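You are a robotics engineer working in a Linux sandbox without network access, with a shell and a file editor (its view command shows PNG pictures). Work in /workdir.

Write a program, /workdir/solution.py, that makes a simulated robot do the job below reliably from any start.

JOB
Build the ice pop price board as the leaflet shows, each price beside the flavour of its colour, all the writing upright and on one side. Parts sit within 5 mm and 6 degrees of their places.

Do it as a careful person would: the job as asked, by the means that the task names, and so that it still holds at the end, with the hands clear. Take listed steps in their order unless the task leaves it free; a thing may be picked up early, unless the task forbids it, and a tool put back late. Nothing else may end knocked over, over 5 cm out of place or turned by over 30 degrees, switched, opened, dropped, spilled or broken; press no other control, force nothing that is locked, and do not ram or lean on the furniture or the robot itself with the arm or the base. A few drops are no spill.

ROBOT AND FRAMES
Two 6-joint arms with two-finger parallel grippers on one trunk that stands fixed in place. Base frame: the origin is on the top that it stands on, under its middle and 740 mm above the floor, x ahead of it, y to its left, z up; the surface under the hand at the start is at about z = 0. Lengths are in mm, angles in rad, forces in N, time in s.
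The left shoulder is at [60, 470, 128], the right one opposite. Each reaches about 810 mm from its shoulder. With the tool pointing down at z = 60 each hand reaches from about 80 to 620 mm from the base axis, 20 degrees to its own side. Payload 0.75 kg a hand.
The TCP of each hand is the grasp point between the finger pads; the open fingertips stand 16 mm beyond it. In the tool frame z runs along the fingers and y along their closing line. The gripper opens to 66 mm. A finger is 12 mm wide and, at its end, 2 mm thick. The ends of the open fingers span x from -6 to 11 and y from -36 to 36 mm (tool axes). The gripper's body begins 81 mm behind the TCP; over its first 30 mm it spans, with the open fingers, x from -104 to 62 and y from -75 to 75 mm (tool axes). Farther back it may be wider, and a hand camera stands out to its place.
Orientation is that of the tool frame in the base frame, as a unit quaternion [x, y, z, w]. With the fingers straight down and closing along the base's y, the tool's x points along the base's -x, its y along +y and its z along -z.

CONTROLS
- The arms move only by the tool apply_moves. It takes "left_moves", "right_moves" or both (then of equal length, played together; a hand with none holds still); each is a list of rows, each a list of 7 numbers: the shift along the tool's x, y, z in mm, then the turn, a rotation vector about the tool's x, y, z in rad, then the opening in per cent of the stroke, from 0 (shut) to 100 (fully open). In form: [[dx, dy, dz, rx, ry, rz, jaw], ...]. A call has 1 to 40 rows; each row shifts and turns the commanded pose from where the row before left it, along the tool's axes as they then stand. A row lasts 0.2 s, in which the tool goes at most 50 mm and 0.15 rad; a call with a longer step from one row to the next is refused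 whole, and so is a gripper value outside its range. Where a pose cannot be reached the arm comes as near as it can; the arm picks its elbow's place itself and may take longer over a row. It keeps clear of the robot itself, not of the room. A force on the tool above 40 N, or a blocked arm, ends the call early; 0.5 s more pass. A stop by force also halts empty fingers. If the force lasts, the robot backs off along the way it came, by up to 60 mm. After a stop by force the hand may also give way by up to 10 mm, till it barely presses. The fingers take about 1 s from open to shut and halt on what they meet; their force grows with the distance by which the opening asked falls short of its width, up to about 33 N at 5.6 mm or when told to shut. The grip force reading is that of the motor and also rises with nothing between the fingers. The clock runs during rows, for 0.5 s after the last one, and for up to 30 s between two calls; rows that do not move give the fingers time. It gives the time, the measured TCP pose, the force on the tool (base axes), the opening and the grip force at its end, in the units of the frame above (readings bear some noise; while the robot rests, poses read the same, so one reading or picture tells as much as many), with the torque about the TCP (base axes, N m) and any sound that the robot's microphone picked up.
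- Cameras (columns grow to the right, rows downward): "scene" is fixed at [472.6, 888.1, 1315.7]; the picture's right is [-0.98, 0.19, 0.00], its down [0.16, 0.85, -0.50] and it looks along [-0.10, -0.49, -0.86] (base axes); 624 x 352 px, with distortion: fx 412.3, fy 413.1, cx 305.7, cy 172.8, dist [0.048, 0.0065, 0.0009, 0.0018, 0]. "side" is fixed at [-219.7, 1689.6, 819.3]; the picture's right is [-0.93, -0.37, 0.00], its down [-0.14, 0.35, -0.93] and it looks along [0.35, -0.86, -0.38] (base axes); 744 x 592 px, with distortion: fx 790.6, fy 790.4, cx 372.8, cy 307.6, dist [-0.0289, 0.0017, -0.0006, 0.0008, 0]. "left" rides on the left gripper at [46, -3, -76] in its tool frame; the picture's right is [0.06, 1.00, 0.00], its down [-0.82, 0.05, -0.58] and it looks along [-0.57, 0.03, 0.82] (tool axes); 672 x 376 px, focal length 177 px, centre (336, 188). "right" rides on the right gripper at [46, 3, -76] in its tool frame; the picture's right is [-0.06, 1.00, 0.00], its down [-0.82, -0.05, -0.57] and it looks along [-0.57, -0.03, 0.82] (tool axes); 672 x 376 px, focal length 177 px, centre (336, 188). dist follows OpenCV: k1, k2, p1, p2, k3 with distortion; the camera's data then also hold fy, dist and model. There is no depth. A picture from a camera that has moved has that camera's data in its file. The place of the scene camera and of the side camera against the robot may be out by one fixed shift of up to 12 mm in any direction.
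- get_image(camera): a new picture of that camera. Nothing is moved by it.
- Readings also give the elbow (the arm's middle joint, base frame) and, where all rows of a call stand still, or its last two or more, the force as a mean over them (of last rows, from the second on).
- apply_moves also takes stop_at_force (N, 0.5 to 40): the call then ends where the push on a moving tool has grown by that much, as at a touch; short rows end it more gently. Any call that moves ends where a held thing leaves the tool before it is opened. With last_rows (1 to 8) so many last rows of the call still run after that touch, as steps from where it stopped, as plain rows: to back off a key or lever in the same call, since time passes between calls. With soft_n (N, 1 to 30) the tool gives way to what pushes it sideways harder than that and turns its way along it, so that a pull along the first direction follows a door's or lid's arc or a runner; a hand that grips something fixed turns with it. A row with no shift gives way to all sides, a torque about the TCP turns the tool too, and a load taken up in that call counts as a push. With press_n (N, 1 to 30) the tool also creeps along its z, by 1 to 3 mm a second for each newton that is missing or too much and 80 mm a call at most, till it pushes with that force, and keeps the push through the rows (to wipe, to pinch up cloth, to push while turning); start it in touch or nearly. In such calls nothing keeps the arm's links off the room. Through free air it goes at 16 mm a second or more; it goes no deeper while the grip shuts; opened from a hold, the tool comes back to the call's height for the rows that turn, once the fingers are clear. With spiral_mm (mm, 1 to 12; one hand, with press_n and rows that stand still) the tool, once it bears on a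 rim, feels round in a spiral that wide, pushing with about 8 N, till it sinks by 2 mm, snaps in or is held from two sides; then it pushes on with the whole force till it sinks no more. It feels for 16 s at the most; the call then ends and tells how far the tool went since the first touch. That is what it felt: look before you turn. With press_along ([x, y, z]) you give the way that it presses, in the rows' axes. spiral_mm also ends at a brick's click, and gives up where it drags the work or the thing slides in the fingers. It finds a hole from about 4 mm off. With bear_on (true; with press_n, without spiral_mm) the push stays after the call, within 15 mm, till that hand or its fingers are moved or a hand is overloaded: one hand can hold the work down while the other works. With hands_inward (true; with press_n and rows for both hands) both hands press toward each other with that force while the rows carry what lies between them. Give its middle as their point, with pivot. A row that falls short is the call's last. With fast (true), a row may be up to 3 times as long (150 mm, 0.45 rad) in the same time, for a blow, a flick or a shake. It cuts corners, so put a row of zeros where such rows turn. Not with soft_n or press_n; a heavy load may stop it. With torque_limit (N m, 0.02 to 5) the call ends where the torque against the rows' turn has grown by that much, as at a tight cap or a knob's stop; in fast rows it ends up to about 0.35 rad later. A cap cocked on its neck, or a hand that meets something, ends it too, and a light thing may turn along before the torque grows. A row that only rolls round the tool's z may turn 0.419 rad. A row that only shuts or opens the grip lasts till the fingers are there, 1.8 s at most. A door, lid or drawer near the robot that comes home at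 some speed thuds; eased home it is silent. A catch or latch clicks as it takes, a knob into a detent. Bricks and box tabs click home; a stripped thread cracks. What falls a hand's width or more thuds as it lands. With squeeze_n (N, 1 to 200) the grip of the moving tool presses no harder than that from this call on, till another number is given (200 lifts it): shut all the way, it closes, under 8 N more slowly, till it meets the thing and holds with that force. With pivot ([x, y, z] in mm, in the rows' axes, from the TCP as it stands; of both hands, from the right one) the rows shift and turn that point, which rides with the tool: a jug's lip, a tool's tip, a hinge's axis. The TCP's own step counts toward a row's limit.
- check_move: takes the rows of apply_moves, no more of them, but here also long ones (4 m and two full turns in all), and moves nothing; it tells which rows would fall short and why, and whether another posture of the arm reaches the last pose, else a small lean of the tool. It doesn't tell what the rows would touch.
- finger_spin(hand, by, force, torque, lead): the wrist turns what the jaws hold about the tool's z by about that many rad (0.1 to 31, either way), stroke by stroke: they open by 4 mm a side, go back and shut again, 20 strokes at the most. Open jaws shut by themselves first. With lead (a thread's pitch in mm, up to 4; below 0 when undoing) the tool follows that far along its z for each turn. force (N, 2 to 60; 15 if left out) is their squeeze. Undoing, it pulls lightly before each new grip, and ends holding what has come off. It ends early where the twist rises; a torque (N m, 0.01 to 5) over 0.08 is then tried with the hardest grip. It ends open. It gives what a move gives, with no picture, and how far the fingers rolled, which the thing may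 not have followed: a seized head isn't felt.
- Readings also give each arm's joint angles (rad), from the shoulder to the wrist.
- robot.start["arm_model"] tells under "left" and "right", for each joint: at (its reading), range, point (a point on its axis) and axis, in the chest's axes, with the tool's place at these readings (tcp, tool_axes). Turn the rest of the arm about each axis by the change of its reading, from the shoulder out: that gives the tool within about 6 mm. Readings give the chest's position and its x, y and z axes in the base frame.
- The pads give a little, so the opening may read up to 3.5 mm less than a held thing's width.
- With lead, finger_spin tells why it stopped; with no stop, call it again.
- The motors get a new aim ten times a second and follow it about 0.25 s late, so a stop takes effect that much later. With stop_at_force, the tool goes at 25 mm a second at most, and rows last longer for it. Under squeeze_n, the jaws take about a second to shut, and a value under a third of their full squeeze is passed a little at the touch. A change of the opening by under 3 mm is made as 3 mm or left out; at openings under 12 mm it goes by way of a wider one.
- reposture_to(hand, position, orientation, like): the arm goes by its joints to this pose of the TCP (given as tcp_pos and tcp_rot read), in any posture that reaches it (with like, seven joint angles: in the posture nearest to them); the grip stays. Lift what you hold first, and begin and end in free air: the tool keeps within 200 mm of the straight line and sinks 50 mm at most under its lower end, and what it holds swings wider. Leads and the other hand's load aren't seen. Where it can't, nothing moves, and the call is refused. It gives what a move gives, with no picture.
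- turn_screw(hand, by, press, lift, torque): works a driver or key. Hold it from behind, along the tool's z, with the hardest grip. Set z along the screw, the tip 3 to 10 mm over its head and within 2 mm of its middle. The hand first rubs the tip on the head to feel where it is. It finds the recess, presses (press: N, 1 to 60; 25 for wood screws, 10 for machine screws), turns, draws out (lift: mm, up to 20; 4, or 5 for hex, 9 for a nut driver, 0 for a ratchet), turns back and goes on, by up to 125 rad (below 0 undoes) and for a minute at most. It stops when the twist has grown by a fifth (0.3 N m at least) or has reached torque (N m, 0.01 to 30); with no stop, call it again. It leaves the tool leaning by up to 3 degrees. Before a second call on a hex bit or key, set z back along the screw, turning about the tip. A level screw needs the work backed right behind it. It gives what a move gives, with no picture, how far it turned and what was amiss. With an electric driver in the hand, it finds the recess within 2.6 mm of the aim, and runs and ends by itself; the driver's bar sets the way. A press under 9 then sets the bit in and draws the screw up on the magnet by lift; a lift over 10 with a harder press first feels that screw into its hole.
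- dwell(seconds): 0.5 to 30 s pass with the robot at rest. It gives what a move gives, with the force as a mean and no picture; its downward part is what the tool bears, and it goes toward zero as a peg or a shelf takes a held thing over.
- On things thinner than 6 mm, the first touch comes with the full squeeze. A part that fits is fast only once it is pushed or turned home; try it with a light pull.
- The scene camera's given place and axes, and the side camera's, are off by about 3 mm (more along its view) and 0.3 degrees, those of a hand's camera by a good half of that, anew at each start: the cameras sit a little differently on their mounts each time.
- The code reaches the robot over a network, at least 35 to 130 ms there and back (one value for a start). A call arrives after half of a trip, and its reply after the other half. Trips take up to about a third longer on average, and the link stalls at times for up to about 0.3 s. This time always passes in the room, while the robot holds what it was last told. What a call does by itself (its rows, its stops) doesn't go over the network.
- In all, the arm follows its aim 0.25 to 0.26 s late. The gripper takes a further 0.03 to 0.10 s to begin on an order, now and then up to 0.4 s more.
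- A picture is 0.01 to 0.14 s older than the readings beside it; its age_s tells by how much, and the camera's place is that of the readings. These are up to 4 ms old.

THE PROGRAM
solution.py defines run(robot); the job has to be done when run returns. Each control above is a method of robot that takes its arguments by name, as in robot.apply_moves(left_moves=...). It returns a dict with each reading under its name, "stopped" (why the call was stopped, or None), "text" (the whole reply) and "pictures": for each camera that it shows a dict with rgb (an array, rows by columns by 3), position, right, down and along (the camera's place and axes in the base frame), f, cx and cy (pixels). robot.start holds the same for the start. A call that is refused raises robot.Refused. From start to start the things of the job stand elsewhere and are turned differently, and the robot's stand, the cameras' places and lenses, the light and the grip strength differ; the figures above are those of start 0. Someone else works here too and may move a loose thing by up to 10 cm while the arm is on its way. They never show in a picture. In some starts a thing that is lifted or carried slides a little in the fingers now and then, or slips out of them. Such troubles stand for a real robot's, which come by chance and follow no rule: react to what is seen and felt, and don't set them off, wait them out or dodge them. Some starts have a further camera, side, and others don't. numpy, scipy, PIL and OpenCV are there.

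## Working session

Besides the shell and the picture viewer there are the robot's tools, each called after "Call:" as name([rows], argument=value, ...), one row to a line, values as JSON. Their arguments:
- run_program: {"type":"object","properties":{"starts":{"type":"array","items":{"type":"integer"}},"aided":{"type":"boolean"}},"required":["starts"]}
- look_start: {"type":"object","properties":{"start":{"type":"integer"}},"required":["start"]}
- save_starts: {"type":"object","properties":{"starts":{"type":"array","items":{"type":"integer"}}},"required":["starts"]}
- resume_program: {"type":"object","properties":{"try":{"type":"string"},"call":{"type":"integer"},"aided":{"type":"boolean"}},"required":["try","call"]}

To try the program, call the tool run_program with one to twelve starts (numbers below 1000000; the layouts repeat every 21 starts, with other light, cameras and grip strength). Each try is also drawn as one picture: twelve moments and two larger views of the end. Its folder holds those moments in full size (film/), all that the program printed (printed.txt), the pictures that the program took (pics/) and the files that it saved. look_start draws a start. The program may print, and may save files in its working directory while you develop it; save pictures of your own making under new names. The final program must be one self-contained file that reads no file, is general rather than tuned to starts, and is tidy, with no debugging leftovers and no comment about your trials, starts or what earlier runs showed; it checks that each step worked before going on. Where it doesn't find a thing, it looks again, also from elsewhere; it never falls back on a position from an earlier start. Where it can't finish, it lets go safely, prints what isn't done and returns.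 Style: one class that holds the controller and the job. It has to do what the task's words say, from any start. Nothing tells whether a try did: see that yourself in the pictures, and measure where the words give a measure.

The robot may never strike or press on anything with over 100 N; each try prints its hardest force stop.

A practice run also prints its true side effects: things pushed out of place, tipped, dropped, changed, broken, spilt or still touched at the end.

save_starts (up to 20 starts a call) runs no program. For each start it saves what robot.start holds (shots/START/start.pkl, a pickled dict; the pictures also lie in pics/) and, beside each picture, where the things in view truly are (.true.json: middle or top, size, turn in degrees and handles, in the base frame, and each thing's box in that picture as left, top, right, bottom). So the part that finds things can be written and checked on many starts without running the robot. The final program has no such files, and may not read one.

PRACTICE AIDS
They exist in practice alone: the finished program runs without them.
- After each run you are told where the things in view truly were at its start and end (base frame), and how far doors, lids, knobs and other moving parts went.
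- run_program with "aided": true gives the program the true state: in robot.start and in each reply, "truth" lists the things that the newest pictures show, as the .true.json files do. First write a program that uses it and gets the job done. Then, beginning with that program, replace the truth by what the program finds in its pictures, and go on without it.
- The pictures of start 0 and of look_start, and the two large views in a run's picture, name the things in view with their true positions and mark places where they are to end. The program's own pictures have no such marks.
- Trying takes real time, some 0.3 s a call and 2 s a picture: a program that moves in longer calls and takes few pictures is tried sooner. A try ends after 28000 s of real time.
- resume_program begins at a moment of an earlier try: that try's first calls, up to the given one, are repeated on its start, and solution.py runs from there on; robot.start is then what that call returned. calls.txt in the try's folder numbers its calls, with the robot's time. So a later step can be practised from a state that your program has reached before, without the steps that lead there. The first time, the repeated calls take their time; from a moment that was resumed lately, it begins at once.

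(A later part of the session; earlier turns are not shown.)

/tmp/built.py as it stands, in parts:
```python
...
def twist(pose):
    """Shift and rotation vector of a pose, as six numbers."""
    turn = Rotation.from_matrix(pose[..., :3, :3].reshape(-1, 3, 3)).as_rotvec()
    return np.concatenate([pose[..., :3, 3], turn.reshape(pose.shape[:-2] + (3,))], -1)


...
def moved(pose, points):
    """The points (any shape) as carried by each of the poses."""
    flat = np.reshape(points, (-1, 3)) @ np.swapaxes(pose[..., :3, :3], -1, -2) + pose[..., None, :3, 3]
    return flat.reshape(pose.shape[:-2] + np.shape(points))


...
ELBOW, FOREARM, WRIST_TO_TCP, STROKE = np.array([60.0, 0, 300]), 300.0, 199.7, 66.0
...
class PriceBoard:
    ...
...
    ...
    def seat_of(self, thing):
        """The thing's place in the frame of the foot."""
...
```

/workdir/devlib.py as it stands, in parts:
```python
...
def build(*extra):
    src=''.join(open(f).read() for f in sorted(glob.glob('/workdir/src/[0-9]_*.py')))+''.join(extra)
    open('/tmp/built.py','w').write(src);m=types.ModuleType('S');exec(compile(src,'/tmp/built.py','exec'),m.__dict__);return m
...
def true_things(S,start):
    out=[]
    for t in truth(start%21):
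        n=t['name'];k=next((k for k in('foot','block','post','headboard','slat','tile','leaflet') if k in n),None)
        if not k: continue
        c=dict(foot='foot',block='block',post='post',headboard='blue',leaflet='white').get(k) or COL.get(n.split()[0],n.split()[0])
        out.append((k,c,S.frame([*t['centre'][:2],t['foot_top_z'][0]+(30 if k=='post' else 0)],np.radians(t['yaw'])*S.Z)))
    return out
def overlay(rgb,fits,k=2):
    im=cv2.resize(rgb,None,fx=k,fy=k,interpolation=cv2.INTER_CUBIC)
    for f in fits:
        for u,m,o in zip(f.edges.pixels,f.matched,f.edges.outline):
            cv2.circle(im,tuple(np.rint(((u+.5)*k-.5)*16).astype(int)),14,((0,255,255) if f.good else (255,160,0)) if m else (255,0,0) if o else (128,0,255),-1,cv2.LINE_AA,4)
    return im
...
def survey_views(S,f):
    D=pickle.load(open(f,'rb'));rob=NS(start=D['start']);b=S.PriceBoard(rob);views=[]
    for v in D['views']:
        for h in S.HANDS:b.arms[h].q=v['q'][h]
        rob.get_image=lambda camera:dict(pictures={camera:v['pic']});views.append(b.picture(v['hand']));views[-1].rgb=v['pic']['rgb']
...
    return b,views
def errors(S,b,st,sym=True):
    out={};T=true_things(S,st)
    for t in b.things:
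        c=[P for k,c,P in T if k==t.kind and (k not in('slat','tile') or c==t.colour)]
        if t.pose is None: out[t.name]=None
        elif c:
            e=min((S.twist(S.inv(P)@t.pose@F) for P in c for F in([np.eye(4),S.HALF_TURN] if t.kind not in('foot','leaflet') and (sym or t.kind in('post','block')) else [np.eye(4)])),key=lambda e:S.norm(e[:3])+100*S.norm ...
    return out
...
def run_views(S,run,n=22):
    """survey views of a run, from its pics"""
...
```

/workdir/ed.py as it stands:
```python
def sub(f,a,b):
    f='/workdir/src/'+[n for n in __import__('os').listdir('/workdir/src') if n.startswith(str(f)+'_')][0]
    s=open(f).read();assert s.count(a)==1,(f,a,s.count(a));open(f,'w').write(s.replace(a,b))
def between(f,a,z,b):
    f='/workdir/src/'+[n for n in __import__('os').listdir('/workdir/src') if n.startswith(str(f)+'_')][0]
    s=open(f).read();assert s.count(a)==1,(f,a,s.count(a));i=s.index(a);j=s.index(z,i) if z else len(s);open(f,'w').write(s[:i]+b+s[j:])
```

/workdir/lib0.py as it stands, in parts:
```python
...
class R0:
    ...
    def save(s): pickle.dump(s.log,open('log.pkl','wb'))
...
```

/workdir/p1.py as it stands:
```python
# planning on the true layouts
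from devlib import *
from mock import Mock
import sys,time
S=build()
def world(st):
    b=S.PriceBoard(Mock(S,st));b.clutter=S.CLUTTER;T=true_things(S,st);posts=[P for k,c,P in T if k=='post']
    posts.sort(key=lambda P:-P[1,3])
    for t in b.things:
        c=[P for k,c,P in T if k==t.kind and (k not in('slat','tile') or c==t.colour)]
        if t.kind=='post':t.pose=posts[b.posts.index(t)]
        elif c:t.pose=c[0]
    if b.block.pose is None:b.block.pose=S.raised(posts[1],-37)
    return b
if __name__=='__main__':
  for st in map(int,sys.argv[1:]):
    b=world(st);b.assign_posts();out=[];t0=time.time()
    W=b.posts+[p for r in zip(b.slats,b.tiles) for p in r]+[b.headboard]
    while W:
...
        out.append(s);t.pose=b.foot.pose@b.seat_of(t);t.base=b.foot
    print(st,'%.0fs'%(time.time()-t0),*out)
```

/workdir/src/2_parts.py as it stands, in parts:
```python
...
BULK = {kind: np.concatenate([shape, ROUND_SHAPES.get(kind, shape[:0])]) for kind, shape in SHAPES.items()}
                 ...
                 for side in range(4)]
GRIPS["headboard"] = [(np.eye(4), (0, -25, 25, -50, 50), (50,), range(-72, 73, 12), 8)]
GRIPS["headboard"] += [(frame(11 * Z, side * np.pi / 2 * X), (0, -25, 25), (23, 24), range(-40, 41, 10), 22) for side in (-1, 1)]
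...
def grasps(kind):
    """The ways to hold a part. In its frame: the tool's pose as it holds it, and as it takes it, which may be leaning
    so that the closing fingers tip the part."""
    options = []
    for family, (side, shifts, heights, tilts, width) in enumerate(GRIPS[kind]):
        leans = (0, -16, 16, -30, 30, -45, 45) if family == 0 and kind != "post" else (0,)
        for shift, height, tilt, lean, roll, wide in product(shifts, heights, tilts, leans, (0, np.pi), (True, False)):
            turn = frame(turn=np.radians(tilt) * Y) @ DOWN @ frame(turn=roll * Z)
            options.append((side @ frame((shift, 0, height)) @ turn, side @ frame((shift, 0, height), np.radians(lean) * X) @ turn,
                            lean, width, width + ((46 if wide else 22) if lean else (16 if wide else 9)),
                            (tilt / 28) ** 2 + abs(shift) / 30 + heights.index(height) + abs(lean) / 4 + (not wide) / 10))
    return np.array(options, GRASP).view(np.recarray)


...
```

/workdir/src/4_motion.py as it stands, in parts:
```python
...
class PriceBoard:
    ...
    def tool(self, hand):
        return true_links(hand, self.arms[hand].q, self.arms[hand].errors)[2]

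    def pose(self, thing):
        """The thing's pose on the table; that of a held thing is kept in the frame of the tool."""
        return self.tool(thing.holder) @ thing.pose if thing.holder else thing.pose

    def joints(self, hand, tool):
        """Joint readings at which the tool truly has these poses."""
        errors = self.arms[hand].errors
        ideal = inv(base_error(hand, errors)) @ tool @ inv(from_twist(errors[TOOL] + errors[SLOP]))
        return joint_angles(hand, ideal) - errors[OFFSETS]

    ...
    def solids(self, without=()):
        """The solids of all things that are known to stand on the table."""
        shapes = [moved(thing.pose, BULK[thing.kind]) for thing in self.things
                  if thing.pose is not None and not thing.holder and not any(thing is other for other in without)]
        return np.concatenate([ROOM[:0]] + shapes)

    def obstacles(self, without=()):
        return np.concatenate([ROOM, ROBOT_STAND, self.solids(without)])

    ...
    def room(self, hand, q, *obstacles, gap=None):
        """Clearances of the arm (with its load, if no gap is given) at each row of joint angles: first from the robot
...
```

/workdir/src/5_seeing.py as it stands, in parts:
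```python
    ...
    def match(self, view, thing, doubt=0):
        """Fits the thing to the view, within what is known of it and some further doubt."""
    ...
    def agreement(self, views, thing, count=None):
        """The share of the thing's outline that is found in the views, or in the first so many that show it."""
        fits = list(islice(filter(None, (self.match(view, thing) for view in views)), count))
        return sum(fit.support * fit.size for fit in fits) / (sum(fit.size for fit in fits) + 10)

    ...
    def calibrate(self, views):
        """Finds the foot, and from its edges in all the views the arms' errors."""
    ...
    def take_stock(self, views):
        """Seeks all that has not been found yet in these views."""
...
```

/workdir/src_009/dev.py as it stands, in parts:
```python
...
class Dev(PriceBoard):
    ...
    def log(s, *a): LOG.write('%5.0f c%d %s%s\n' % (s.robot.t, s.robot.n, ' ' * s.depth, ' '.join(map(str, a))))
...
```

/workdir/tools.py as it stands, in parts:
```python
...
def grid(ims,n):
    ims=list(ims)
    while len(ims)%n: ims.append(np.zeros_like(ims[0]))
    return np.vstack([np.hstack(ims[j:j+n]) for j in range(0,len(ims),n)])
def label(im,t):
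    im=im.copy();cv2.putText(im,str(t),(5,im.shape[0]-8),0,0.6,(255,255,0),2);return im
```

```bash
                views += filter(None, [self.look_at(middle + solid(size, size, (0, 0))[:4], (), unit(side + 1.5 * Z), 160 + size)
                                       for side in sides])
                if self.recognise(views, thing, (middle[:2] - size - 140, middle[:2] + size + 140)):
                    return
            self.survey_table()
            if self.recognise(views + self.survey, thing):
                return
        views += self.survey
        tried = np.full((1, 3), np.inf)
        for _ in range(5):
            for _ in range(2):
                spots = self.blind_spots(views)
                spot = spots[(norm(spots[:, None] - tried, axis=2).min(1) > 100).argmax()]
                tried = np.vstack([tried, spot])
                views += filter(None, [self.look_at(spot + solid(40, 40, (0, 0))[:4], distance=240)])
            if self.recognise(views, thing):
                self.survey = views
                return
        raise RuntimeError(f"the {thing.name} is nowhere to be seen")

    def locate(self, thing):
        """Makes sure of where the thing is."""
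        if thing.pose is not None:
            self.loosen(thing, doubt_of((1.5, 1.5, 0), (0, 0, 0.015), table_axes(thing.pose)))
            if self.examine(thing):
                return
        if thing.base is not None:
            self.locate(thing.base)
            if thing.pose is not None and self.examine(thing):
                return
        self.seek(thing)

    def turn_frame(self, thing, turn):
        """Renames the thing's axes by a half turn that leaves its shape as it is."""
        carry = adjoint(inv(turn))
        thing.pose = thing.pose @ turn
        self.covariance[thing.slots] = carry @ self.covariance[thing.slots]
        self.covariance[:, thing.slots] = self.covariance[:, thing.slots] @ carry.T
        step = int(turn[2, 2])
        thing.faces = {side * int(turn[1, 1]): (sharpness, face[::step, ::step]) for side, (sharpness, face) in thing.faces.items()}

    def front(self, thing):
        """The side (-1 or 1 along y) that bears the writing, as far as the faces have been seen."""
        return max((-1, 1), key=lambda side: ink(thing.faces[side][1]) if side in thing.faces else 0.055)

    def orient(self, thing):
        """Looks at the faces until it is clear which one bears the writing, and makes that the front. A thing that may
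        have tumbled is oriented only once its writing has been compared with how it looked at first."""
        def sharp():
            return [side for side, (sharpness, _) in thing.faces.items() if sharpness > 0.45]

        pose = self.pose(thing)
        length, _, low, high = WRITING_FIELD[thing.kind]
        field = moved(pose, solid(length, 0, (low, high)))
        for _ in range(4):
            if len(sharp()) == 2 or any(ink(thing.faces[side][1]) > 0.08 for side in sharp()):
                break
            sides = [side for side in (-1, 1) if side not in sharp() and side * pose[2, 1] > -0.6]
            sides = [side for side in sides if side in thing.faces and side == self.front(thing)] or sides
            if sides and not self.look_at(field, [thing], np.outer(sides, pose[:3, 1])) and -sides[0] not in sharp() + sides:
                self.look_at(field, [thing], -sides[0] * pose[:3, 1])
        if self.front(thing) == 1:
            self.turn_frame(thing, HALF_TURN)
        if thing.writing is None or thing.kind == "headboard":
            thing.oriented = bool(thing.faces)
        elif -1 in sharp():
            face, thing.oriented = thing.faces[-1][1], True
            if likeness(face[::-1, ::-1], thing.writing[1]) > likeness(face, thing.writing[1]) + 0.05 * pose[2, 2]:
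                self.turn_frame(thing, UPSIDE_DOWN)
        elif abs(pose[2, 2]) < 0.5 and not thing.holder and thing.pose[:3, 0] @ thing.last_pose[:3, 0] < 0:
            self.turn_frame(thing, UPSIDE_DOWN)

''')
E
python /tmp/e2.py; cat > src/7_handling.py <<'E'
    # ------------------------------------------------------------ planning grasps

    def strain(self, hand, tools, costs, heights, obstacles=None, openings=0, ways=None):
        """Adds to the costs how hard it is to come to each tool pose from these heights above it, or along these ways;
        infinite where it can't be done. What is like an attempt that has failed costs more."""
        costs = costs + np.zeros(len(tools))
        some = np.nonzero(np.isfinite(costs))[0]
        if not len(some):
            return costs
        for failed in [tool for other, tool in self.failures if other == hand]:
            costs += 8 * np.exp(-norm(twist(inv(failed) @ tools) / (80, 80, 80, 0.5, 0.5, 0.5), axis=1) ** 2)
        ways = upward(tools) if ways is None else ways
        q = self.joints(hand, frame(np.multiply.outer(heights, ways[some])) @ tools[some])
        least = spare(q).min(0)
        costs[some] += np.where(least > 0.04, np.maximum(0.35 - least, 0) * 8, np.inf)
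        openings = (openings + np.zeros(len(tools)))[some]
        for opening in set(openings) if obstacles is not None else ():
            near = np.isfinite(costs[some]) & (openings == opening)
            if near.any():
                own, room = self.room(hand, q[:, near].reshape(-1, 6), obstacles, gap=opening).reshape(2, len(heights), -1).min(1)
                tight = np.maximum(8 - room, 0) * 0.4 + np.maximum(30 - own, 0) * 0.2
                costs[some[near]] += np.where(np.minimum(own, room) > 2.5, tight, np.inf)
        return costs

    def holds(self, hand, thing, without=()):
        """The grasps in which this hand has the thing or can take it."""
        if thing.holder:
            held = np.array([self.arms[thing.holder].grasp], GRASP).view(np.recarray)
            held.tool = inv(thing.pose)
            return priced(held, [0 if hand == thing.holder else np.inf])
        options = grasps(thing.kind)
        tools = thing.pose @ options.taking
        sound = (abs(tools[:, 2, 1]) < 0.8) & ((options.lean == 0) | (thing.pose[2, 3] < 60))
        return priced(options, self.strain(hand, tools, np.where(sound, options.cost, np.inf), (0, 15, 35, APPROACH),
                                           self.obstacles(without), options.opening))

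    def place_strain(self, hand, thing, options):
        """The costs of the grasps with that of putting the thing in its place: one row for each way round that it fits."""
        (release, entry), rows = self.levels(thing), []
        room = self.obstacles([thing]), options.width + 9
        for turn in (np.eye(4), HALF_TURN)[:1 + (thing.kind == "post")]:
            tools = self.goal(thing) @ turn @ options.tool
            costs = np.where(from_above(options), options.cost, np.inf)
            costs = self.strain(hand, tools, costs, (release, (release + entry) / 2, entry, entry + 25), *room)
            for depth in (20, 40) if release else ():
                costs += np.isinf(self.strain(hand, tools, costs, [max(0, release - depth)], *room))
            rows.append(costs)
        return np.array(rows)

    def plan_direct(self, thing, holds):
        """A plan is a cost, the hand and grasp to take the thing with, and what is then done with it on the way to its
        place: here nothing."""
        plans = [NO_PLAN]
        for hand, options in holds.items():
            options = priced(options, self.place_strain(hand, thing, options).min(0))
            plans += [(grasp.cost, hand, grasp, None) for grasp in options[:1]]
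        return cheapest(plans)

    def plan_relay(self, thing, holds, finals):
        """The plan in which the thing is stood on the table, to be taken anew in one of the final grasps."""
        def best(entries, poses, obstacles=None):
            costs = np.array([self.strain(hand, poses @ grasp.tool, grasp.cost, (0, 30, APPROACH), obstacles, grasp.width + 16)
                              for hand, grasp in entries])
            return costs.min(0), costs.argmin(0)

        first = [(hand, grasp) for hand, options in holds.items() for grasp in options[from_above(options)][:20]]
        second = [(hand, grasp) for hand, options in finals.items() for grasp in options[:20]]
        if not first or not second or thing.kind == "post":
            return NO_PLAN
        obstacles = self.obstacles([thing])
        poses = from_twist(self.random.uniform((40, -450, 0, 0, 0, -np.pi), (560, 450, 0, 0, 0, np.pi), (4000, 6)))
        poses = poses[separation(moved(poses, BULK[thing.kind]), obstacles[1:]) > 22][:500]
        if not len(poses):
            return NO_PLAN
        poses = poses[np.argsort(best(first, poses)[0] + best(second, poses)[0])[:40]]
        (setting, chosen), (taking, _) = (best(leg, poses, obstacles) for leg in (first, second))
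        index = (setting + taking).argmin()
        return setting[index] + taking[index] + 5, *first[chosen[index]], partial(self.set_down, thing, poses[index])

    def plan_handover(self, thing, holds, finals):
        """The plan in which the other hand takes the thing over in the air, if it can in one of the final grasps."""
        def swept(tools, gap):
            """The solids of a hand at each of these poses and on its way back from it."""
            return moved(tools, np.concatenate([hand_shape(gap) - back * Z for back in (0, 30)]))

        plans, obstacles = [NO_PLAN], np.concatenate([self.obstacles([thing]), self.unknown()])
        for giver, taker in OTHER.items():
            first = holds[giver][holds[giver].opening > holds[giver].width + 10][:100] if not thing.holder else holds[giver]
            others = takeovers(thing.kind)
            second = np.concatenate([finals[taker][:60], priced(others, others.cost + 12)[:40]]).view(np.recarray)
            takers = swept(second.tool, second.opening.max())
            second.cost += np.where(separation(takers, BULK[thing.kind]) > 4, 0, np.inf)
            room = np.array([separation(takers, swept(grasp.tool, grasp.width + 10), 16.0) for grasp in first]).reshape(-1, len(second))
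            pairs = first.cost[:, None] + second.cost + np.where(room > 5, (16 - room) * 0.5, np.inf)
            tools = frame(self.random.uniform((120, -250, 130), (450, 250, 350), (8000, 3)), self.random.uniform(-3, 3, (8000, 1)) * Z)
            tools = tools @ DOWN @ frame(turn=self.random.normal(size=(8000, 3)) * (0.7, 0.7, 0))
            tools = tools[spare(self.joints(giver, tools)) > 0.2]
            for index in np.argsort(pairs, None)[:min(40, np.isfinite(pairs).sum())]:
                held, grasp = first[index // len(second)], second[index % len(second)]
                poses, costs = tools @ inv(held.tool), pairs.flat[index] + tools[:, 2, 3] / 200
                ends = {giver: tools, taker: poses @ grasp.tool}
                for room in (None, obstacles):
                    for hand, end in ends.items():
                        costs = self.strain(hand, end, costs, (0, HANDOVER_WAY), room, STROKE, -end[:, :3, 2])
                    costs[np.argsort(costs)[60:]] = np.inf
                for best in np.argsort(costs)[:np.isfinite(costs).sum()]:
                    arms = [self.body(hand, self.joints(hand, end[best])) for hand, end in ends.items()]
                    clearances = [separation(arms[0][None, :4], arms[1]), separation(arms[1][None, :4], arms[0]),
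                                  separation(moved(poses[best], BULK[thing.kind])[None], obstacles)]
                    if min(clearances) > 30:
                        plans.append((costs[best] + 10, giver, held, partial(self.hand_over, thing, grasp, poses[best])))
                        break
        return cheapest(plans)

    def plan(self, thing):
        holds = {hand: self.holds(hand, thing) for hand in HANDS}
        plan = self.plan_direct(thing, holds)
        if plan[0] > 8:
            options = takeovers(thing.kind)
            finals = {hand: priced(options, self.place_strain(hand, thing, options).min(0)) for hand in HANDS}
            plan = cheapest([plan, self.plan_relay(thing, holds, finals)])
            if plan[0] > 20:
                plan = cheapest([plan, self.plan_handover(thing, holds, finals)])
        return plan

    # ------------------------------------------------------------ taking and setting down

    def check_loads(self, stopped):
        for hand, arm in self.arms.items():
            if arm.load and (arm.gap < arm.grasp.width - 4.5 or ("left the tool" in stopped and hand in stopped)):
                thing, arm.load = arm.load, None
                self.forget(thing)
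                raise RuntimeError(f"the {thing.name} has slipped out of the {hand} hand")

    def tool_for(self, thing, pose):
        """The pose of the tool that puts the held thing at this pose."""
        return pose @ inv(thing.pose)

    def rise(self, hand, height, way=Z):
        """Moves the tool straight up, or along the given way, as far as the arm reaches."""
        tools = frame(np.outer(np.linspace(0, height, 11), way)) @ self.tool(hand)
        reached = np.cumprod(spare(self.joints(hand, tools)) > -0.06).sum()
        self.glide(hand, tools[max(0, reached - 1)], free=False)

    def close_on(self, hand, thing, grasp):
        """Shuts the fingers on the thing and makes it this hand's load."""
        arm, miss = self.arms[hand], twist(inv(self.pose(thing) @ grasp.taking) @ self.tool(hand))
        self.set_opening(hand, 0)
        if not grasp.width - 4 < arm.gap < grasp.width + 3:
            thing.misses += 1
            self.set_opening(hand, max(grasp.opening, min(arm.gap + 8, STROKE)))
            raise RuntimeError(f"the fingers didn't close on the {thing.name} as they should")
        if thing.holder:
            self.arms[thing.holder].load = None
        thing.holder, thing.base, arm.load, arm.grasp = hand, None, thing, grasp

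        # The fingers centre the thing and line it up with their pads.
        hold = grasp.tool @ from_twist(miss * (1, 0, 1, 0, 1, 0))
        self.believe(thing, inv(hold), doubt_of((1.5, 0.3, 1.5), (0.008, 0.03, 0.008), hold))

    def pick(self, hand, thing, grasp):
        def tool(height):
            return frame(height * way) @ thing.pose @ grasp.taking

        way = upward(thing.pose @ grasp.taking)
        self.attempt = hand, tool(0)
        self.set_opening(hand, grasp.opening)
        self.travel(hand, tool(APPROACH), keep_off=self.body(hand, self.joints(hand, tool(0))))
        self.loosen(thing, doubt_of((1, 1, 0), (0, 0, 0.01), table_axes(thing.pose)))
        if thing.name not in self.observe(hand).confirmed:
            thing.misses += 1
            raise RuntimeError(f"the {thing.name} doesn't show where it was")
        if not self.failures and any(norm(other.pose[:3, 3] - tool(0)[:3, 3]) < 200 for other in self.strays()):
            raise RuntimeError(f"something near the {thing.name} doesn't show where it was")
        self.glide(hand, tool(34))
        if self.settle(hand, tool(34), 1.8, 3) > 6:
            raise RuntimeError(f"the {hand} hand doesn't get to the {thing.name}")
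        self.glide(hand, tool(0), free=False)
        self.settle(hand, tool(0), 2.5, 1, free=False)
        self.close_on(hand, thing, grasp)
        self.rise(hand, LIFT, way)

    def check_grip(self, thing, observer=None):
        """Measures how the thing lies in the fingers, in which it may have slid."""
        hands = [hand for hand in (observer, thing.holder) if hand]
        for doubt in (1, 3, 8):
            self.loosen(thing, doubt_of(np.array([1.5, 0.05, 1.5]) * doubt, np.array([0.002, 0.03, 0.002]) * doubt, inv(thing.pose)))
            thing.misses = 0
            if any([thing.name in self.observe(hand).confirmed for hand in hands]) and not thing.misses:
                return
        if thing.misses >= len(hands):
            raise RuntimeError(f"the {thing.name} doesn't show in the hand as it should")

    def let_go(self, thing, pose, doubt):
        """Opens the hand and lifts it off the thing, which is then expected at this pose."""
        hand, arm = thing.holder, self.arms[thing.holder]
        thing.holder = arm.load = None
        self.believe(thing, pose, doubt)
        self.set_opening(hand, arm.grasp.width + 14)
        self.rise(hand, max(60, (FOOT_TOP + PIN_TOP + 45 - self.tool(hand)[2, 3]) * (thing.base is not None)))

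    def set_down(self, thing, pose):
        hand, tool = thing.holder, self.tool_for(thing, pose)
        self.attempt = hand, tool
        self.travel(hand, raised(tool, APPROACH), keep_off=self.body(hand, self.joints(hand, tool)))
        self.check_grip(thing)
        tool = self.tool_for(thing, pose)
        self.glide(hand, raised(tool, 8))
        self.settle(hand, raised(tool, 8), 2, 2)
        self.glide(hand, raised(tool, -1), free=False)
        self.let_go(thing, pose, STANDING_DOUBT)
        self.locate(thing)

    def hand_over(self, thing, grasp, pose):
        """Holds the thing at this pose, where the other hand takes it in the given grasp."""
        def tool(back):
            return self.pose(thing) @ grasp.tool @ frame(-back * Z)

        giver, taker = thing.holder, OTHER[thing.holder]
        self.attempt = taker, pose @ grasp.tool
        self.set_opening(taker, grasp.opening)
        self.travel(giver, self.tool_for(thing, pose), keep_off=self.body(giver, self.joints(giver, self.tool_for(thing, pose))))
        if not self.go(taker, self.joints(taker, tool(HANDOVER_WAY))):
            raise RuntimeError(f"no free way for the {taker} arm")
        self.check_grip(thing, taker)
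        self.glide(taker, tool(35))
        self.check_grip(thing, taker)
        if self.settle(taker, tool(30), 1.5, 4) > 5:
            raise RuntimeError(f"the {taker} hand doesn't get to the {thing.name}")
        self.glide(taker, tool(0), free=False)
        self.settle(taker, tool(0), 2, 2, free=False)
        self.close_on(taker, thing, grasp)
        self.set_opening(giver, self.arms[giver].grasp.width + 10)
        self.rise(giver, HANDOVER_WAY, -self.tool(giver)[:3, 2])
        self.check_grip(thing, giver)

    def present(self, thing):
        """Holds the thing upright in the open with its front toward the other arm."""
        hand = thing.holder
        poses = from_twist(self.random.uniform((120, -250, 100, 0, 0, -np.pi), (420, 250, 280, 0, 0, np.pi), (600, 6)))
        toward = unit(SHOULDER[OTHER[hand]] - poses[:, :3, 3])
        room = separation(moved(poses, BULK[thing.kind]), self.obstacles(), 120.0)
        costs = np.where(room > 40, 6 * (toward * poses[:, :3, 1]).sum(1) - room / 30, np.inf)
        costs = self.strain(hand, self.tool_for(thing, poses), costs, (-25, 0), self.obstacles(), STROKE)
        self.attempt = hand, self.tool_for(thing, poses[costs.argmin()])
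        self.travel(*self.attempt)

    def fetch(self, thing):
        """Gets the thing into a hand, held so that it can be put in its place."""
        for _ in range(7):
            if thing.kind in WRITING_FIELD and not thing.oriented:
                self.orient(thing)
            cost, hand, grasp, detour = self.plan(thing)
            if np.isinf(cost):
                break
            if not thing.holder:
                self.pick(hand, thing, grasp)
            if detour:
                detour()
            elif thing.oriented or thing.kind not in WRITING_FIELD:
                return
            else:
                self.present(thing)
        raise RuntimeError(f"no grasp takes the {thing.name} to its place")

E
cat > /tmp/e3.py <<'E'
import sys; sys.path.insert(0,'/workdir')
from ed import *
sub(2,'''def from_above(options):''','''def takeovers(kind):
    """The plain grasps in which a part can be taken anew and then stood up."""
    options = grasps(kind)
    return options[(options.lean == 0) & (options.opening > options.width + 10) & from_above(options)]


def cheapest(plans):
    return min(plans, key=lambda plan: plan[0])


def from_above(options):''')
sub(4,'APPROACH, LIFT = 60.0, 100.0','APPROACH, LIFT, HANDOVER_WAY = 60.0, 100.0, 70.0\nNO_PLAN = np.inf, None, None, None')
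sub(8,'''        release, entry = self.levels(thing)

        def tool(height):''','''        release, entry = self.levels(thing)
        if self.place_strain(hand, thing, self.holds(hand, thing)).argmin():
            self.turn_frame(thing, HALF_TURN)

        def tool(height):''')
between(8,'            room = self.room(hand, self.joints(hand, np.array([tool(height)','        low = marks','''            q = self.joints(hand, np.array([tool(height) for height in heights]))
            blocked = (self.room(hand, q, obstacles, gap=grasp.width + 14).min(0) < 5) | (spare(q) < 0)
            return min(max(heights[blocked], default=-4) + 4, release)

        self.attempt = hand, tool(0)
        deepest = self.body(hand, self.joints(hand, tool(lowest(self.obstacles()))))
        self.travel(hand, tool(entry + 25), keep_off=deepest)
''')
sub(8,'max(140, 0.75 * np.ptp(low)), [OTHER[hand]], deepest)','max(140, 0.75 * np.ptp(low)), deepest)')
sub(8,'''        self.check_grip(thing, observer)
        for _ in range(4):''','''        self.check_grip(thing, observer)
        if self.foot.misses > 1:
            raise RuntimeError("the foot doesn't show where it was")
        if thing.kind in WRITING_FIELD and self.front(thing) == 1:
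            thing.oriented = False
            raise RuntimeError(f"the writing of the {thing.name} is at its back")
        for _ in range(4):''')
between(8,'    def is_seated(self',None,'''    def is_seated(self, thing):
        if thing.pose is None or thing.holder or self.foot.pose is None:
            return False
        turns = (np.eye(4), HALF_TURN)[:1 + (thing.kind == "post" or not thing.oriented)]
        misses = twist(inv(self.foot.pose @ self.seat_of(thing)) @ thing.pose @ np.array(turns))
        return ((norm(misses[:, :3], axis=1) < 4.5) & (norm(misses[:, 3:], axis=1) < np.radians(5.5))).any()

    def strays(self):
        """The things on the table that have lately not shown where they were."""
        return [thing for thing in self.things if thing.misses and thing.pose is not None and not thing.holder and thing.base is None]

    def withdraw(self):
        """Takes both hands clear of each other and of what is on the table."""
        for hand in self.free_hands():
            if self.room(hand, self.arms[hand].q[None], self.other_arm(hand))[1, 0] < 15:
                self.set_opening(hand, max(self.arms[hand].opening, self.arms[hand].gap + 10))
                self.rise(hand, HANDOVER_WAY, -self.tool(hand)[:3, 2])
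        for hand, arm in self.arms.items():
            for _ in range(5):
                if self.room(hand, arm.q[None], np.concatenate([self.obstacles(), CLUTTER]))[1, 0] < 15:
                    self.rise(hand, 30)

    def install(self, thing):
        """Puts the thing in its place, starting over from wherever it is when a step fails."""
        self.failures = []
        for attempt in range(8):
            self.attempt = None
            try:
                if attempt:
                    self.withdraw()
                for other in self.strays():
                    if other is not thing and other.misses > (0 if attempt else 1):
                        self.locate(other)
                if not thing.holder and (thing.pose is None or thing.misses):
                    self.locate(thing)
                if not self.is_seated(thing):
                    self.fetch(thing)
                    self.insert(thing)
                    if not (self.examine(thing, np.outer((-1, 1), self.foot.pose[:3, 1])) and self.is_seated(thing)):
                        thing.misses += 1
                        raise RuntimeError(f"the {thing.name} doesn't show in its place")
                thing.base, thing.seat = self.foot, self.seat_of(thing)
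                return
            except RuntimeError as trouble:
                print(trouble)
                self.failures += [self.attempt] if self.attempt else []
        raise RuntimeError(f"the {thing.name} can't be put in its place")

    def direct_cost(self, thing, without=()):
        return self.plan_direct(thing, {hand: self.holds(hand, thing, without) for hand in HANDS})[0]

    def assign_posts(self):
        """Orders the posts so that each is within easy reach of a hand that serves its socket."""
        costs, posts = np.zeros((3, 3)), self.posts
        for shift in range(3):
            self.posts = posts[-shift:] + posts[:-shift]
            for socket, post in enumerate(self.posts):
                costs[(socket - shift) % 3, socket] = min(self.direct_cost(post, without=posts), 99)
        self.posts = [posts[index] for index in min(permutations(range(3)), key=lambda order: norm(costs[order, range(3)]))]

    def prepare(self):
        """Finds all the things and the side on which each bears its writing."""
        for hand in HANDS:
            self.synchronise(hand)
        for _ in range(3):
            if self.clutter is UNSURVEYED:
                self.survey_table()
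        if self.foot.pose is None:
            raise RuntimeError("the foot is nowhere to be seen")
        self.locate(self.block)
        for thing in self.pieces + [self.headboard]:
            self.locate(thing)
            self.orient(thing)
        self.assign_posts()

    def build(self):
        self.prepare()
        for _ in self.posts:
            waiting = [post for post in self.posts if post.base is not self.foot]
            self.install(min(waiting, key=lambda post: 0 if post.pose is None else self.direct_cost(post)))
        for thing in self.pieces + [self.headboard]:
            self.install(thing)
        self.park_all()


def run(robot):
    PriceBoard(robot).build()
''')
sub(4,'''        self.headboard = self.add_thing(''','''        self.pieces = [piece for row in zip(self.slats, self.tiles) for piece in row]
        self.headboard = self.add_thing(''')
sub(5,'''        thing = SimpleNamespace(name=name, kind=kind, colour=colour, slots=size + np.arange(6), pose=None, last_pose=None,''','''        thing = SimpleNamespace(name=name, kind=kind, colour=colour, slots=size + np.arange(6), pose=None, last_pose=None,''')
E
python /tmp/e3.py; sed -i 's/b.unknown=/b.clutter=/; s/b.clutter=b.unknown\[:0\]/b.clutter=b.clutter[:0]/' devlib.py p1.py
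python - <<'E'
s=open('/workdir/p1.py').read()
i=s.index("        ps=[t for t in W");j=s.index("        out.append(s)")
s=s[:i]+'''        ps=[t for t in W if t.kind=='post'];t=min(ps,key=b.direct_cost) if ps else W[0];W=[o for o in W if o is not t]
        c,h,g,d=b.plan(t);s='%s%.0f'%((h or '-')[0],c)
        if t.kind=='post' and h:s+='(%s%.0f)'%('yx'[int(g.width>25)],np.degrees(np.arccos(-g.tool[2,2])))
        if d:s+='/'+d.func.__name__[0]
'''+s[j:]
open('/workdir/p1.py','w').write(s)
E
export OMP_NUM_THREADS=1 OPENBLAS_NUM_THREADS=1; python mk.py; (python p1.py 0 1 2 3 4 5 6 7 8 9 > /tmp/p_a.txt 2>&1 &  python p1.py 10 11 12 13 14 15 16 17 18 19 > /tmp/p_b.txt 2>&1; wait); cat /tmp/p_a.txt /tmp/p_b.txt
```

```text
1840 lines
0 31s l1(x30) l3(y45) r4(x45) l1 r3 l1 r6 l1 r3 l1 r3 l1 r3 r2
1 28s l1(x30) r1(y30) l2(x30) l4 r3 l1 r2 l1 r2 l1 r2 l1 r1 r2
2 27s r1(y30) l3(x45) l3(x45) l1 r3 l1 r3 l3 r3 l1 r3 l1 r2 r2
3 38s r0(x15) r1(y30) r4(y45) l5 r8 l7/s r7 r1 r13/s l7/s l3 l7/s r5 r6/s
4 30s l1(x30) r3(x45) l3(y45) l1 r4 l1 r10 l1 r14/s l1 r4 l1 r1 r6/s
5 34s r0(y0) r0(x15) r2(y30) r2 r2 l3 r2 l3 r2 l3 r10 l2 r1 r1
6 27s r1(x30) l3(y45) r3(x45) r2 r2 l3 r14/s l3 r2 l8/s r1 l2 r1 r1
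7 34s r1(y30) r3(y30) l3(x45) l3 r7 l4 r16/s l8/s l4 l3 l8 l2 r8/s r1
8 30s r2(y30) l3(x45) r4(y45) l3 r2 l2 r2 l4 r2 l2 r16/s l2 r1 -inf
9 35s l0(x0) l0(x15) l2(y30) l3 r3 r8 r10 l5 r4 l1 r3 l1 r2 r3
10 31s l0(y0) l1(y15) r1(y30) l1 r2 l1 r2 l2 r2 l1 r2 l1 r5 r3
11 32s r0(y15) r1(y30) l3(x45) r3 r2 l7/s r5 r7 r2 l7/s r1 l7/s r1 r1
12 33s r1(y30) r2(x30) r4(y45) r10 r4 l9/s r4 r5 r3 l7/s r3 l7/s r2 r0
13 33s r1(y15) l2(x30) r2(y30) l2 r2 l2 r2 l2 r3 l2 r1 l2 r2 r1
14 31s r0(x15) r1(y30) r3(y45) r11 r7 l7 r7 l7/s r5 l6 r18/s l5 r3 r0
15 30s r1(x30) r3(y45) l4(x45) l7/s r2 l7/s r3 l8/s r5 l7/s r2 l7/s r1 r0
16 30s r0(x15) r0(x15) r1(x30) l4 r2 l4 r2 r2 r9 l7/s r2 l3 r5 r0
17 36s r0(x0) r0(x15) r1(y30) r5 r2 l4 r7 l4 r2 l7/s r11 l4 r7 r0
18 25s r1(y30) l1(x30) l2(x30) l4 r5 l4 r5 l4 r8/s l8/s r5 l2 r3 r5/s
19 29s l1(x30) r2(x30) l3(y45) l7/s r6 l7/s r5 l7/s r5 l7/s r6 l7/s r3 r2
```

```bash
cd /workdir && wc -l src/[0-9]*.py && cat > c4.py <<'E'
from p1 import *
for st in range(20):
    b=world(st);P=b.headboard.pose;print(st,P[:2,3].round(),np.degrees(np.arctan2(P[1,0],P[0,0])).round(),'leaf',None if b.leaflet.pose is None else b.leaflet.pose[:2,3].round(),end=' | ')
    if st%2:print()
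b=world(8);t=b.headboard
for t2 in b.posts+b.pieces:t2.pose=b.foot.pose@b.seat_of(t2)
o=S.grasps('headboard');T=t.pose@o.taking
for h in S.HANDS:
    c=b.strain(h,T,o.cost,(0,15,35,60));c2=b.strain(h,T,o.cost,(0,15,35,60),b.obstacles(),o.opening);print(h,np.isfinite(c).sum(),np.isfinite(c2).sum())
    for i in np.argsort(c)[:5]:
        if np.isfinite(c[i]):print(o.lean[i],S.twist(o.tool[i]),b.joints(h,T[i]),b.room(h,b.joints(h,T[i:i+1]),S.ROOM,b.solids([t]),S.moved(t.pose,S.BULK['headboard']),gap=o.opening[i]).ravel())
E
export OMP_NUM_THREADS=1 OPENBLAS_NUM_THREADS=1; python c4.py; ls shots/8/pics
```

```text
  220 src/1_geometry.py
   99 src/2_parts.py
  287 src/3_pictures.py
  282 src/4_motion.py
  237 src/5_seeing.py
  210 src/6_looking.py
  265 src/7_handling.py
  170 src/8_job.py
 1770 total
0 [ 328. -143.] 180.0 leaf None | 1 [ 454. -275.] -87.0 leaf None | 
2 [ 338. -422.] -11.0 leaf None | 3 [ 632. -315.] 156.0 leaf None | 
4 [ 554. -305.] 60.0 leaf None | 5 [ 561. -178.] -102.0 leaf None | 
6 [ 398. -421.] -6.0 leaf None | 7 [ 393. -355.] -8.0 leaf None | 
8 [ 670. -132.] -53.0 leaf None | 9 [ 353. -286.] 19.0 leaf None | 
10 [ 600. -140.] 158.0 leaf None | 11 [531. -94.] 92.0 leaf None | 
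12 [ 405. -490.] -94.0 leaf [622. 349.] | 13 [ 401. -300.] 91.0 leaf None | 
14 [ 552. -319.] -15.0 leaf None | 15 [ 497. -421.] 169.0 leaf None | 
16 [ 404. -589.] 91.0 leaf None | 17 [ 349. -493.] -75.0 leaf None | 
18 [ 551. -191.] -172.0 leaf None | 19 [557. -68.] 85.0 leaf None | 
left 0 0
right 112 0
45.0 [ 0.    0.   50.   -3.12 -0.    0.33] [ 0.4   0.94  0.86  0.61  0.7  -2.24] [35.  17.4 36.  -4.6]
45.0 [ 0.    0.   50.   -0.   -2.93 -0.  ] [0.4  0.94 0.86 0.61 0.7  0.9 ] [35.   17.69 36.   -4.31]
45.0 [ 0.    0.   50.   -3.12 -0.    0.33] [ 0.4   0.94  0.86  0.61  0.7  -2.24] [35.   25.88 36.   -7.63]
45.0 [ 0.    0.   50.   -0.   -2.93 -0.  ] [0.4  0.94 0.86 0.61 0.7  0.9 ] [35.   26.18 36.   -7.63]
45.0 [ 0.    0.   50.    3.14  0.    0.  ] [ 0.47  0.88  0.97  0.25  0.53 -1.91] [35.   18.18 36.   -3.82]
000_left.json
000_left.png
000_left.true.json
000_right.json
000_right.png
000_right.true.json
000_scene.json
000_scene.png
000_scene.true.json
000_side.json
000_side.png
000_side.true.json
```

```bash
cd /workdir && python - <<'E'
from ed import *
sub(2,'(0, -25, 25, -50, 50), (50,), range(-72, 73, 12), 8)]','(0, -25, 25, -50, 50), (50, 60), range(-72, 73, 12), 8)]')
sub(2,'width + ((46 if wide else 22) if lean else (16 if wide else 9)),','min(STROKE, width + ((52 if wide else 24) if lean else (16 if wide else 9))),')
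E
export OMP_NUM_THREADS=1 OPENBLAS_NUM_THREADS=1; cat > b3.py <<'E'
from devlib import *
import time,sys
S=build()
L=[(int(f.split('start')[1].split('/')[0]),f) for f in sorted(glob.glob('runs/005_*/log.pkl'))]+[(s,'009_start%d'%s) for s in(0,1,5,14)]
for k,(st,f) in enumerate(L):
    if sys.argv[1:] and not(sys.argv[1]=='ab'[k%2] or str(st) in sys.argv[1:]):continue
    b,views=survey_views(S,f) if f.endswith('pkl') else run_views(S,f);t0=time.time();b.take_stock(views)
    F=[P for k,c,P in true_things(S,st) if k=='foot'][0];A=F@S.inv(b.foot.pose);e=S.twist(S.inv(F)@b.foot.pose)
    ag=[round(float(b.agreement([v for v in views if v.hand==h],b.foot)),2) for h in S.HANDS]
    for t in b.things:
        if t.pose is not None:t.pose=A@t.pose
    E=errors(S,b,st)
    print(st,'%.0fs'%(time.time()-t0),e[[0,1]].round(1),ag,'missing',[k for k,v in E.items() if v is None],'off',{k:v[[0,1,5]].round(1).tolist() for k,v in E.items() if v is not None and(abs(v[:3]).max()>8 or abs(v[3:]).max()>3)},flush=True)
E
python p1.py 8 3; (python b3.py a > /tmp/a.txt 2>&1 & python b3.py b > /tmp/b.txt 2>&1; wait); cat /tmp/a.txt /tmp/b.txt
```

```text
8 32s r2(y30) l3(x45) r4(y45) l3 r2 l2 r2 l4 r2 l2 r16/s l2 r1 r15
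3 37s r0(x15) r1(y30) r4(y45) l5 r8 l7/s r7 r1 r13/s l7/s l3 l7/s r5 r6/s
0 45s [-10.1   9.7] [0.94, 0.78] missing [] off {'brown slat': [-8.1, 2.6, 0.4], 'green tile': [-2.9, -14.9, -0.4], 'brown tile': [8.2, -7.6, -0.2], 'yellow tile': [-10.2, -9.0, -0.4], 'pink tile': [-0.7, 13.6, 0.0], 'white tile': [16.5, 9.6, -3.5], 'headboard': [-1.8, 14.4, 0.2]}
11 28s [ 1.5 -3. ] [0.92, 0.92] missing ['brown tile'] off {}
16 27s [1.4 5.1] [0.94, 0.95] missing [] off {'brown tile': [3.2, 2.4, 4.8]}
2 27s [0.9 1. ] [0.95, 0.88] missing ['brown tile'] off {}
5 27s [4.1 4. ] [0.94, 0.91] missing [] off {'white tile': [-575.2, 150.9, 12.0]}
7 26s [-5.8 -2.1] [0.93, 0.96] missing ['pink tile'] off {}
0 52s [-9.3  9. ] [0.94, 0.85] missing ['green tile', 'headboard'] off {'yellow tile': [-13.7, -3.7, -0.9], 'pink tile': [-1.7, 12.2, 3.8], 'white tile': [9.3, 6.4, 2.5]}
5 28s [3.9 2.6] [0.94, 0.93] missing [] off {}
10 27s [ 0.4 -1.8] [0.9, 0.92] missing [] off {}
12 29s [-0.8  4.3] [0.89, 0.97] missing [] off {'leaflet': [-8.6, 4.5, 0.2]}
19 27s [-1.3  1.2] [0.94, 0.92] missing [] off {}
3 25s [-0.2  3.1] [0.94, 0.96] missing [] off {}
6 26s [3.9 3.4] [0.92, 0.95] missing [] off {}
9 27s [ 1.6 -3.5] [0.95, 0.9] missing [] off {}
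1 29s [-3.4  2.6] [0.94, 0.96] missing [] off {}
14 30s [-0.2 -3.2] [0.89, 0.96] missing [] off {}
```

```bash
cd /workdir && cat > c5.py <<'E'
from devlib import *
import sys
S=build()
b,views=survey_views(S,'runs/005_start0/log.pkl') if len(sys.argv)<2 else run_views(S,sys.argv[1])
b.calibrate(views)
def show():
    for h,a in b.arms.items():print(h,(a.errors/S.ARM_SIGMA)[:24].round(1))
    print('foot',S.twist(b.foot.pose),[(i,round(float(f.support),2),int(f.size)) for i,v in enumerate(views) for f in [b.match(v,b.foot)] if f])
show();b.take_stock(views);show()
for t in b.things:
    if t.pose is not None:print(t.name,' '.join('%d:%.1f'%(i,f.support) for i,v in enumerate(views) for f in [b.match(v,t)] if f and v.hand=='right'))
ims=[]
for i in(11,12,13,14,15,16,17,21):
    v=views[i];ims.append(label(cv2.resize(overlay(v.rgb,[f for t in b.things if t.pose is not None for f in [b.match(v,t)] if f]),None,fx=.55,fy=.55,interpolation=cv2.INTER_AREA)[:300],str(i)))
save('g',grid(ims,2))
E
export OMP_NUM_THREADS=1 OPENBLAS_NUM_THREADS=1; python c5.py
```

```text
left [-0.2  0.9 -0.9  0.4 -0.9  1.  -0.1  5.6  0.4 -1.4  0.8 -0.   0.6  0.1 -0.2  0.  -0.2  0.4  0.  -0.1 -0.2 -0.2 -0.   0. ]
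right [-0.2  0.7 -0.2  0.1  0.7 -0.3  0.  -5.6 -1.5  3.6  3.  -0.   1.7  0.2  0.6  0.5 -1.7 -0.1  0.1 -0.6 -0.2 -1.1 -0.2 -0.2]
foot [330.26  74.08   0.    -0.    -0.    -1.57] [(0, 1.0, 38), (1, 0.85, 48), (2, 1.0, 28), (4, 1.0, 41), (5, 1.0, 43), (6, 0.97, 62), (7, 1.0, 33), (8, 0.96, 29), (10, 0.48, 23), (11, 0.8, 18), (12, 0.59, 32), (14, 0.86, 65), (15, 0.88, 63), (16, 0.72, 58), (17, 0.91, 24), (18, 1.0, 20)]
left [-0.1  0.5 -1.3  0.3 -0.9  1.  -0.2  6.8  1.2 -1.1  1.7  0.   0.5 -0.  -0.2 -0.1 -0.2  0.4 -0.  -0.1 -0.2 -0.1 -0.   0.1]
right [-0.2  0.9 -0.7  0.1  0.8 -0.1  0.2 -6.3 -0.5  3.   3.3 -0.   1.6  0.2 -0.2  0.6 -1.2 -0.4  0.1 -0.4 -0.4 -0.8 -0.2 -0.3]
foot [330.93  73.99   0.03  -0.    -0.    -1.57] [(0, 0.99, 38), (1, 0.85, 48), (2, 0.99, 28), (4, 1.0, 41), (5, 1.0, 43), (6, 0.97, 62), (7, 1.0, 32), (8, 0.95, 29), (10, 0.48, 23), (11, 0.92, 19), (12, 0.59, 32), (14, 0.85, 65), (15, 0.93, 63), (16, 0.89, 43), (17, 0.64, 13)]
foot 10:0.4 11:0.9 12:0.6 14:0.8 15:0.9 16:0.9 17:0.6
post block 11:0.8 12:0.7 13:0.8 14:0.8 15:1.0 16:0.9 17:0.5
leaflet 12:1.0 13:1.0 14:1.0 15:1.0 16:1.0
post 1 12:0.1 13:0.8 14:0.8
post 2 12:0.3 13:0.7 14:0.5 16:0.7 17:0.9
post 3 12:0.7 13:0.9 14:0.6 15:0.9 16:0.6 17:1.0
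green slat 10:0.3 11:0.7 14:1.0 15:1.0 16:0.8
brown slat 12:0.9 14:0.8 15:0.8 16:1.0
yellow slat 15:0.9 16:0.9
pink slat 12:1.0 13:1.0 14:0.8 15:1.0 16:1.0
white slat 10:0.9 14:1.0 15:1.0 16:0.8
green tile 10:1.0 11:1.0 15:1.0 16:0.5 18:0.4
brown tile 10:0.8 11:0.6 12:0.8 13:0.9 14:0.9 15:1.0 17:0.4
yellow tile 10:1.0 11:1.0 12:0.9 15:0.9 16:0.7 17:0.5 18:0.9
pink tile 11:0.8 15:0.6
white tile 10:0.7 11:0.6 16:0.8 18:1.0
headboard 10:1.0 11:0.9 12:0.9 13:1.0 14:0.8 15:1.0 16:0.9 17:0.4 18:0.3Traceback (most recent call last):
  File "/workdir/c5.py", line 14, in <module>
    v=views[i];ims.append(label(cv2.resize(overlay(v.rgb,[f for t in b.things if t.pose is not None for f in [b.match(v,t)] if f]),None,fx=.55,fy=.55,interpolation=cv2.INTER_AREA)[:300],str(i)))
      ~~~~~^^^
IndexError: list index out of range
```

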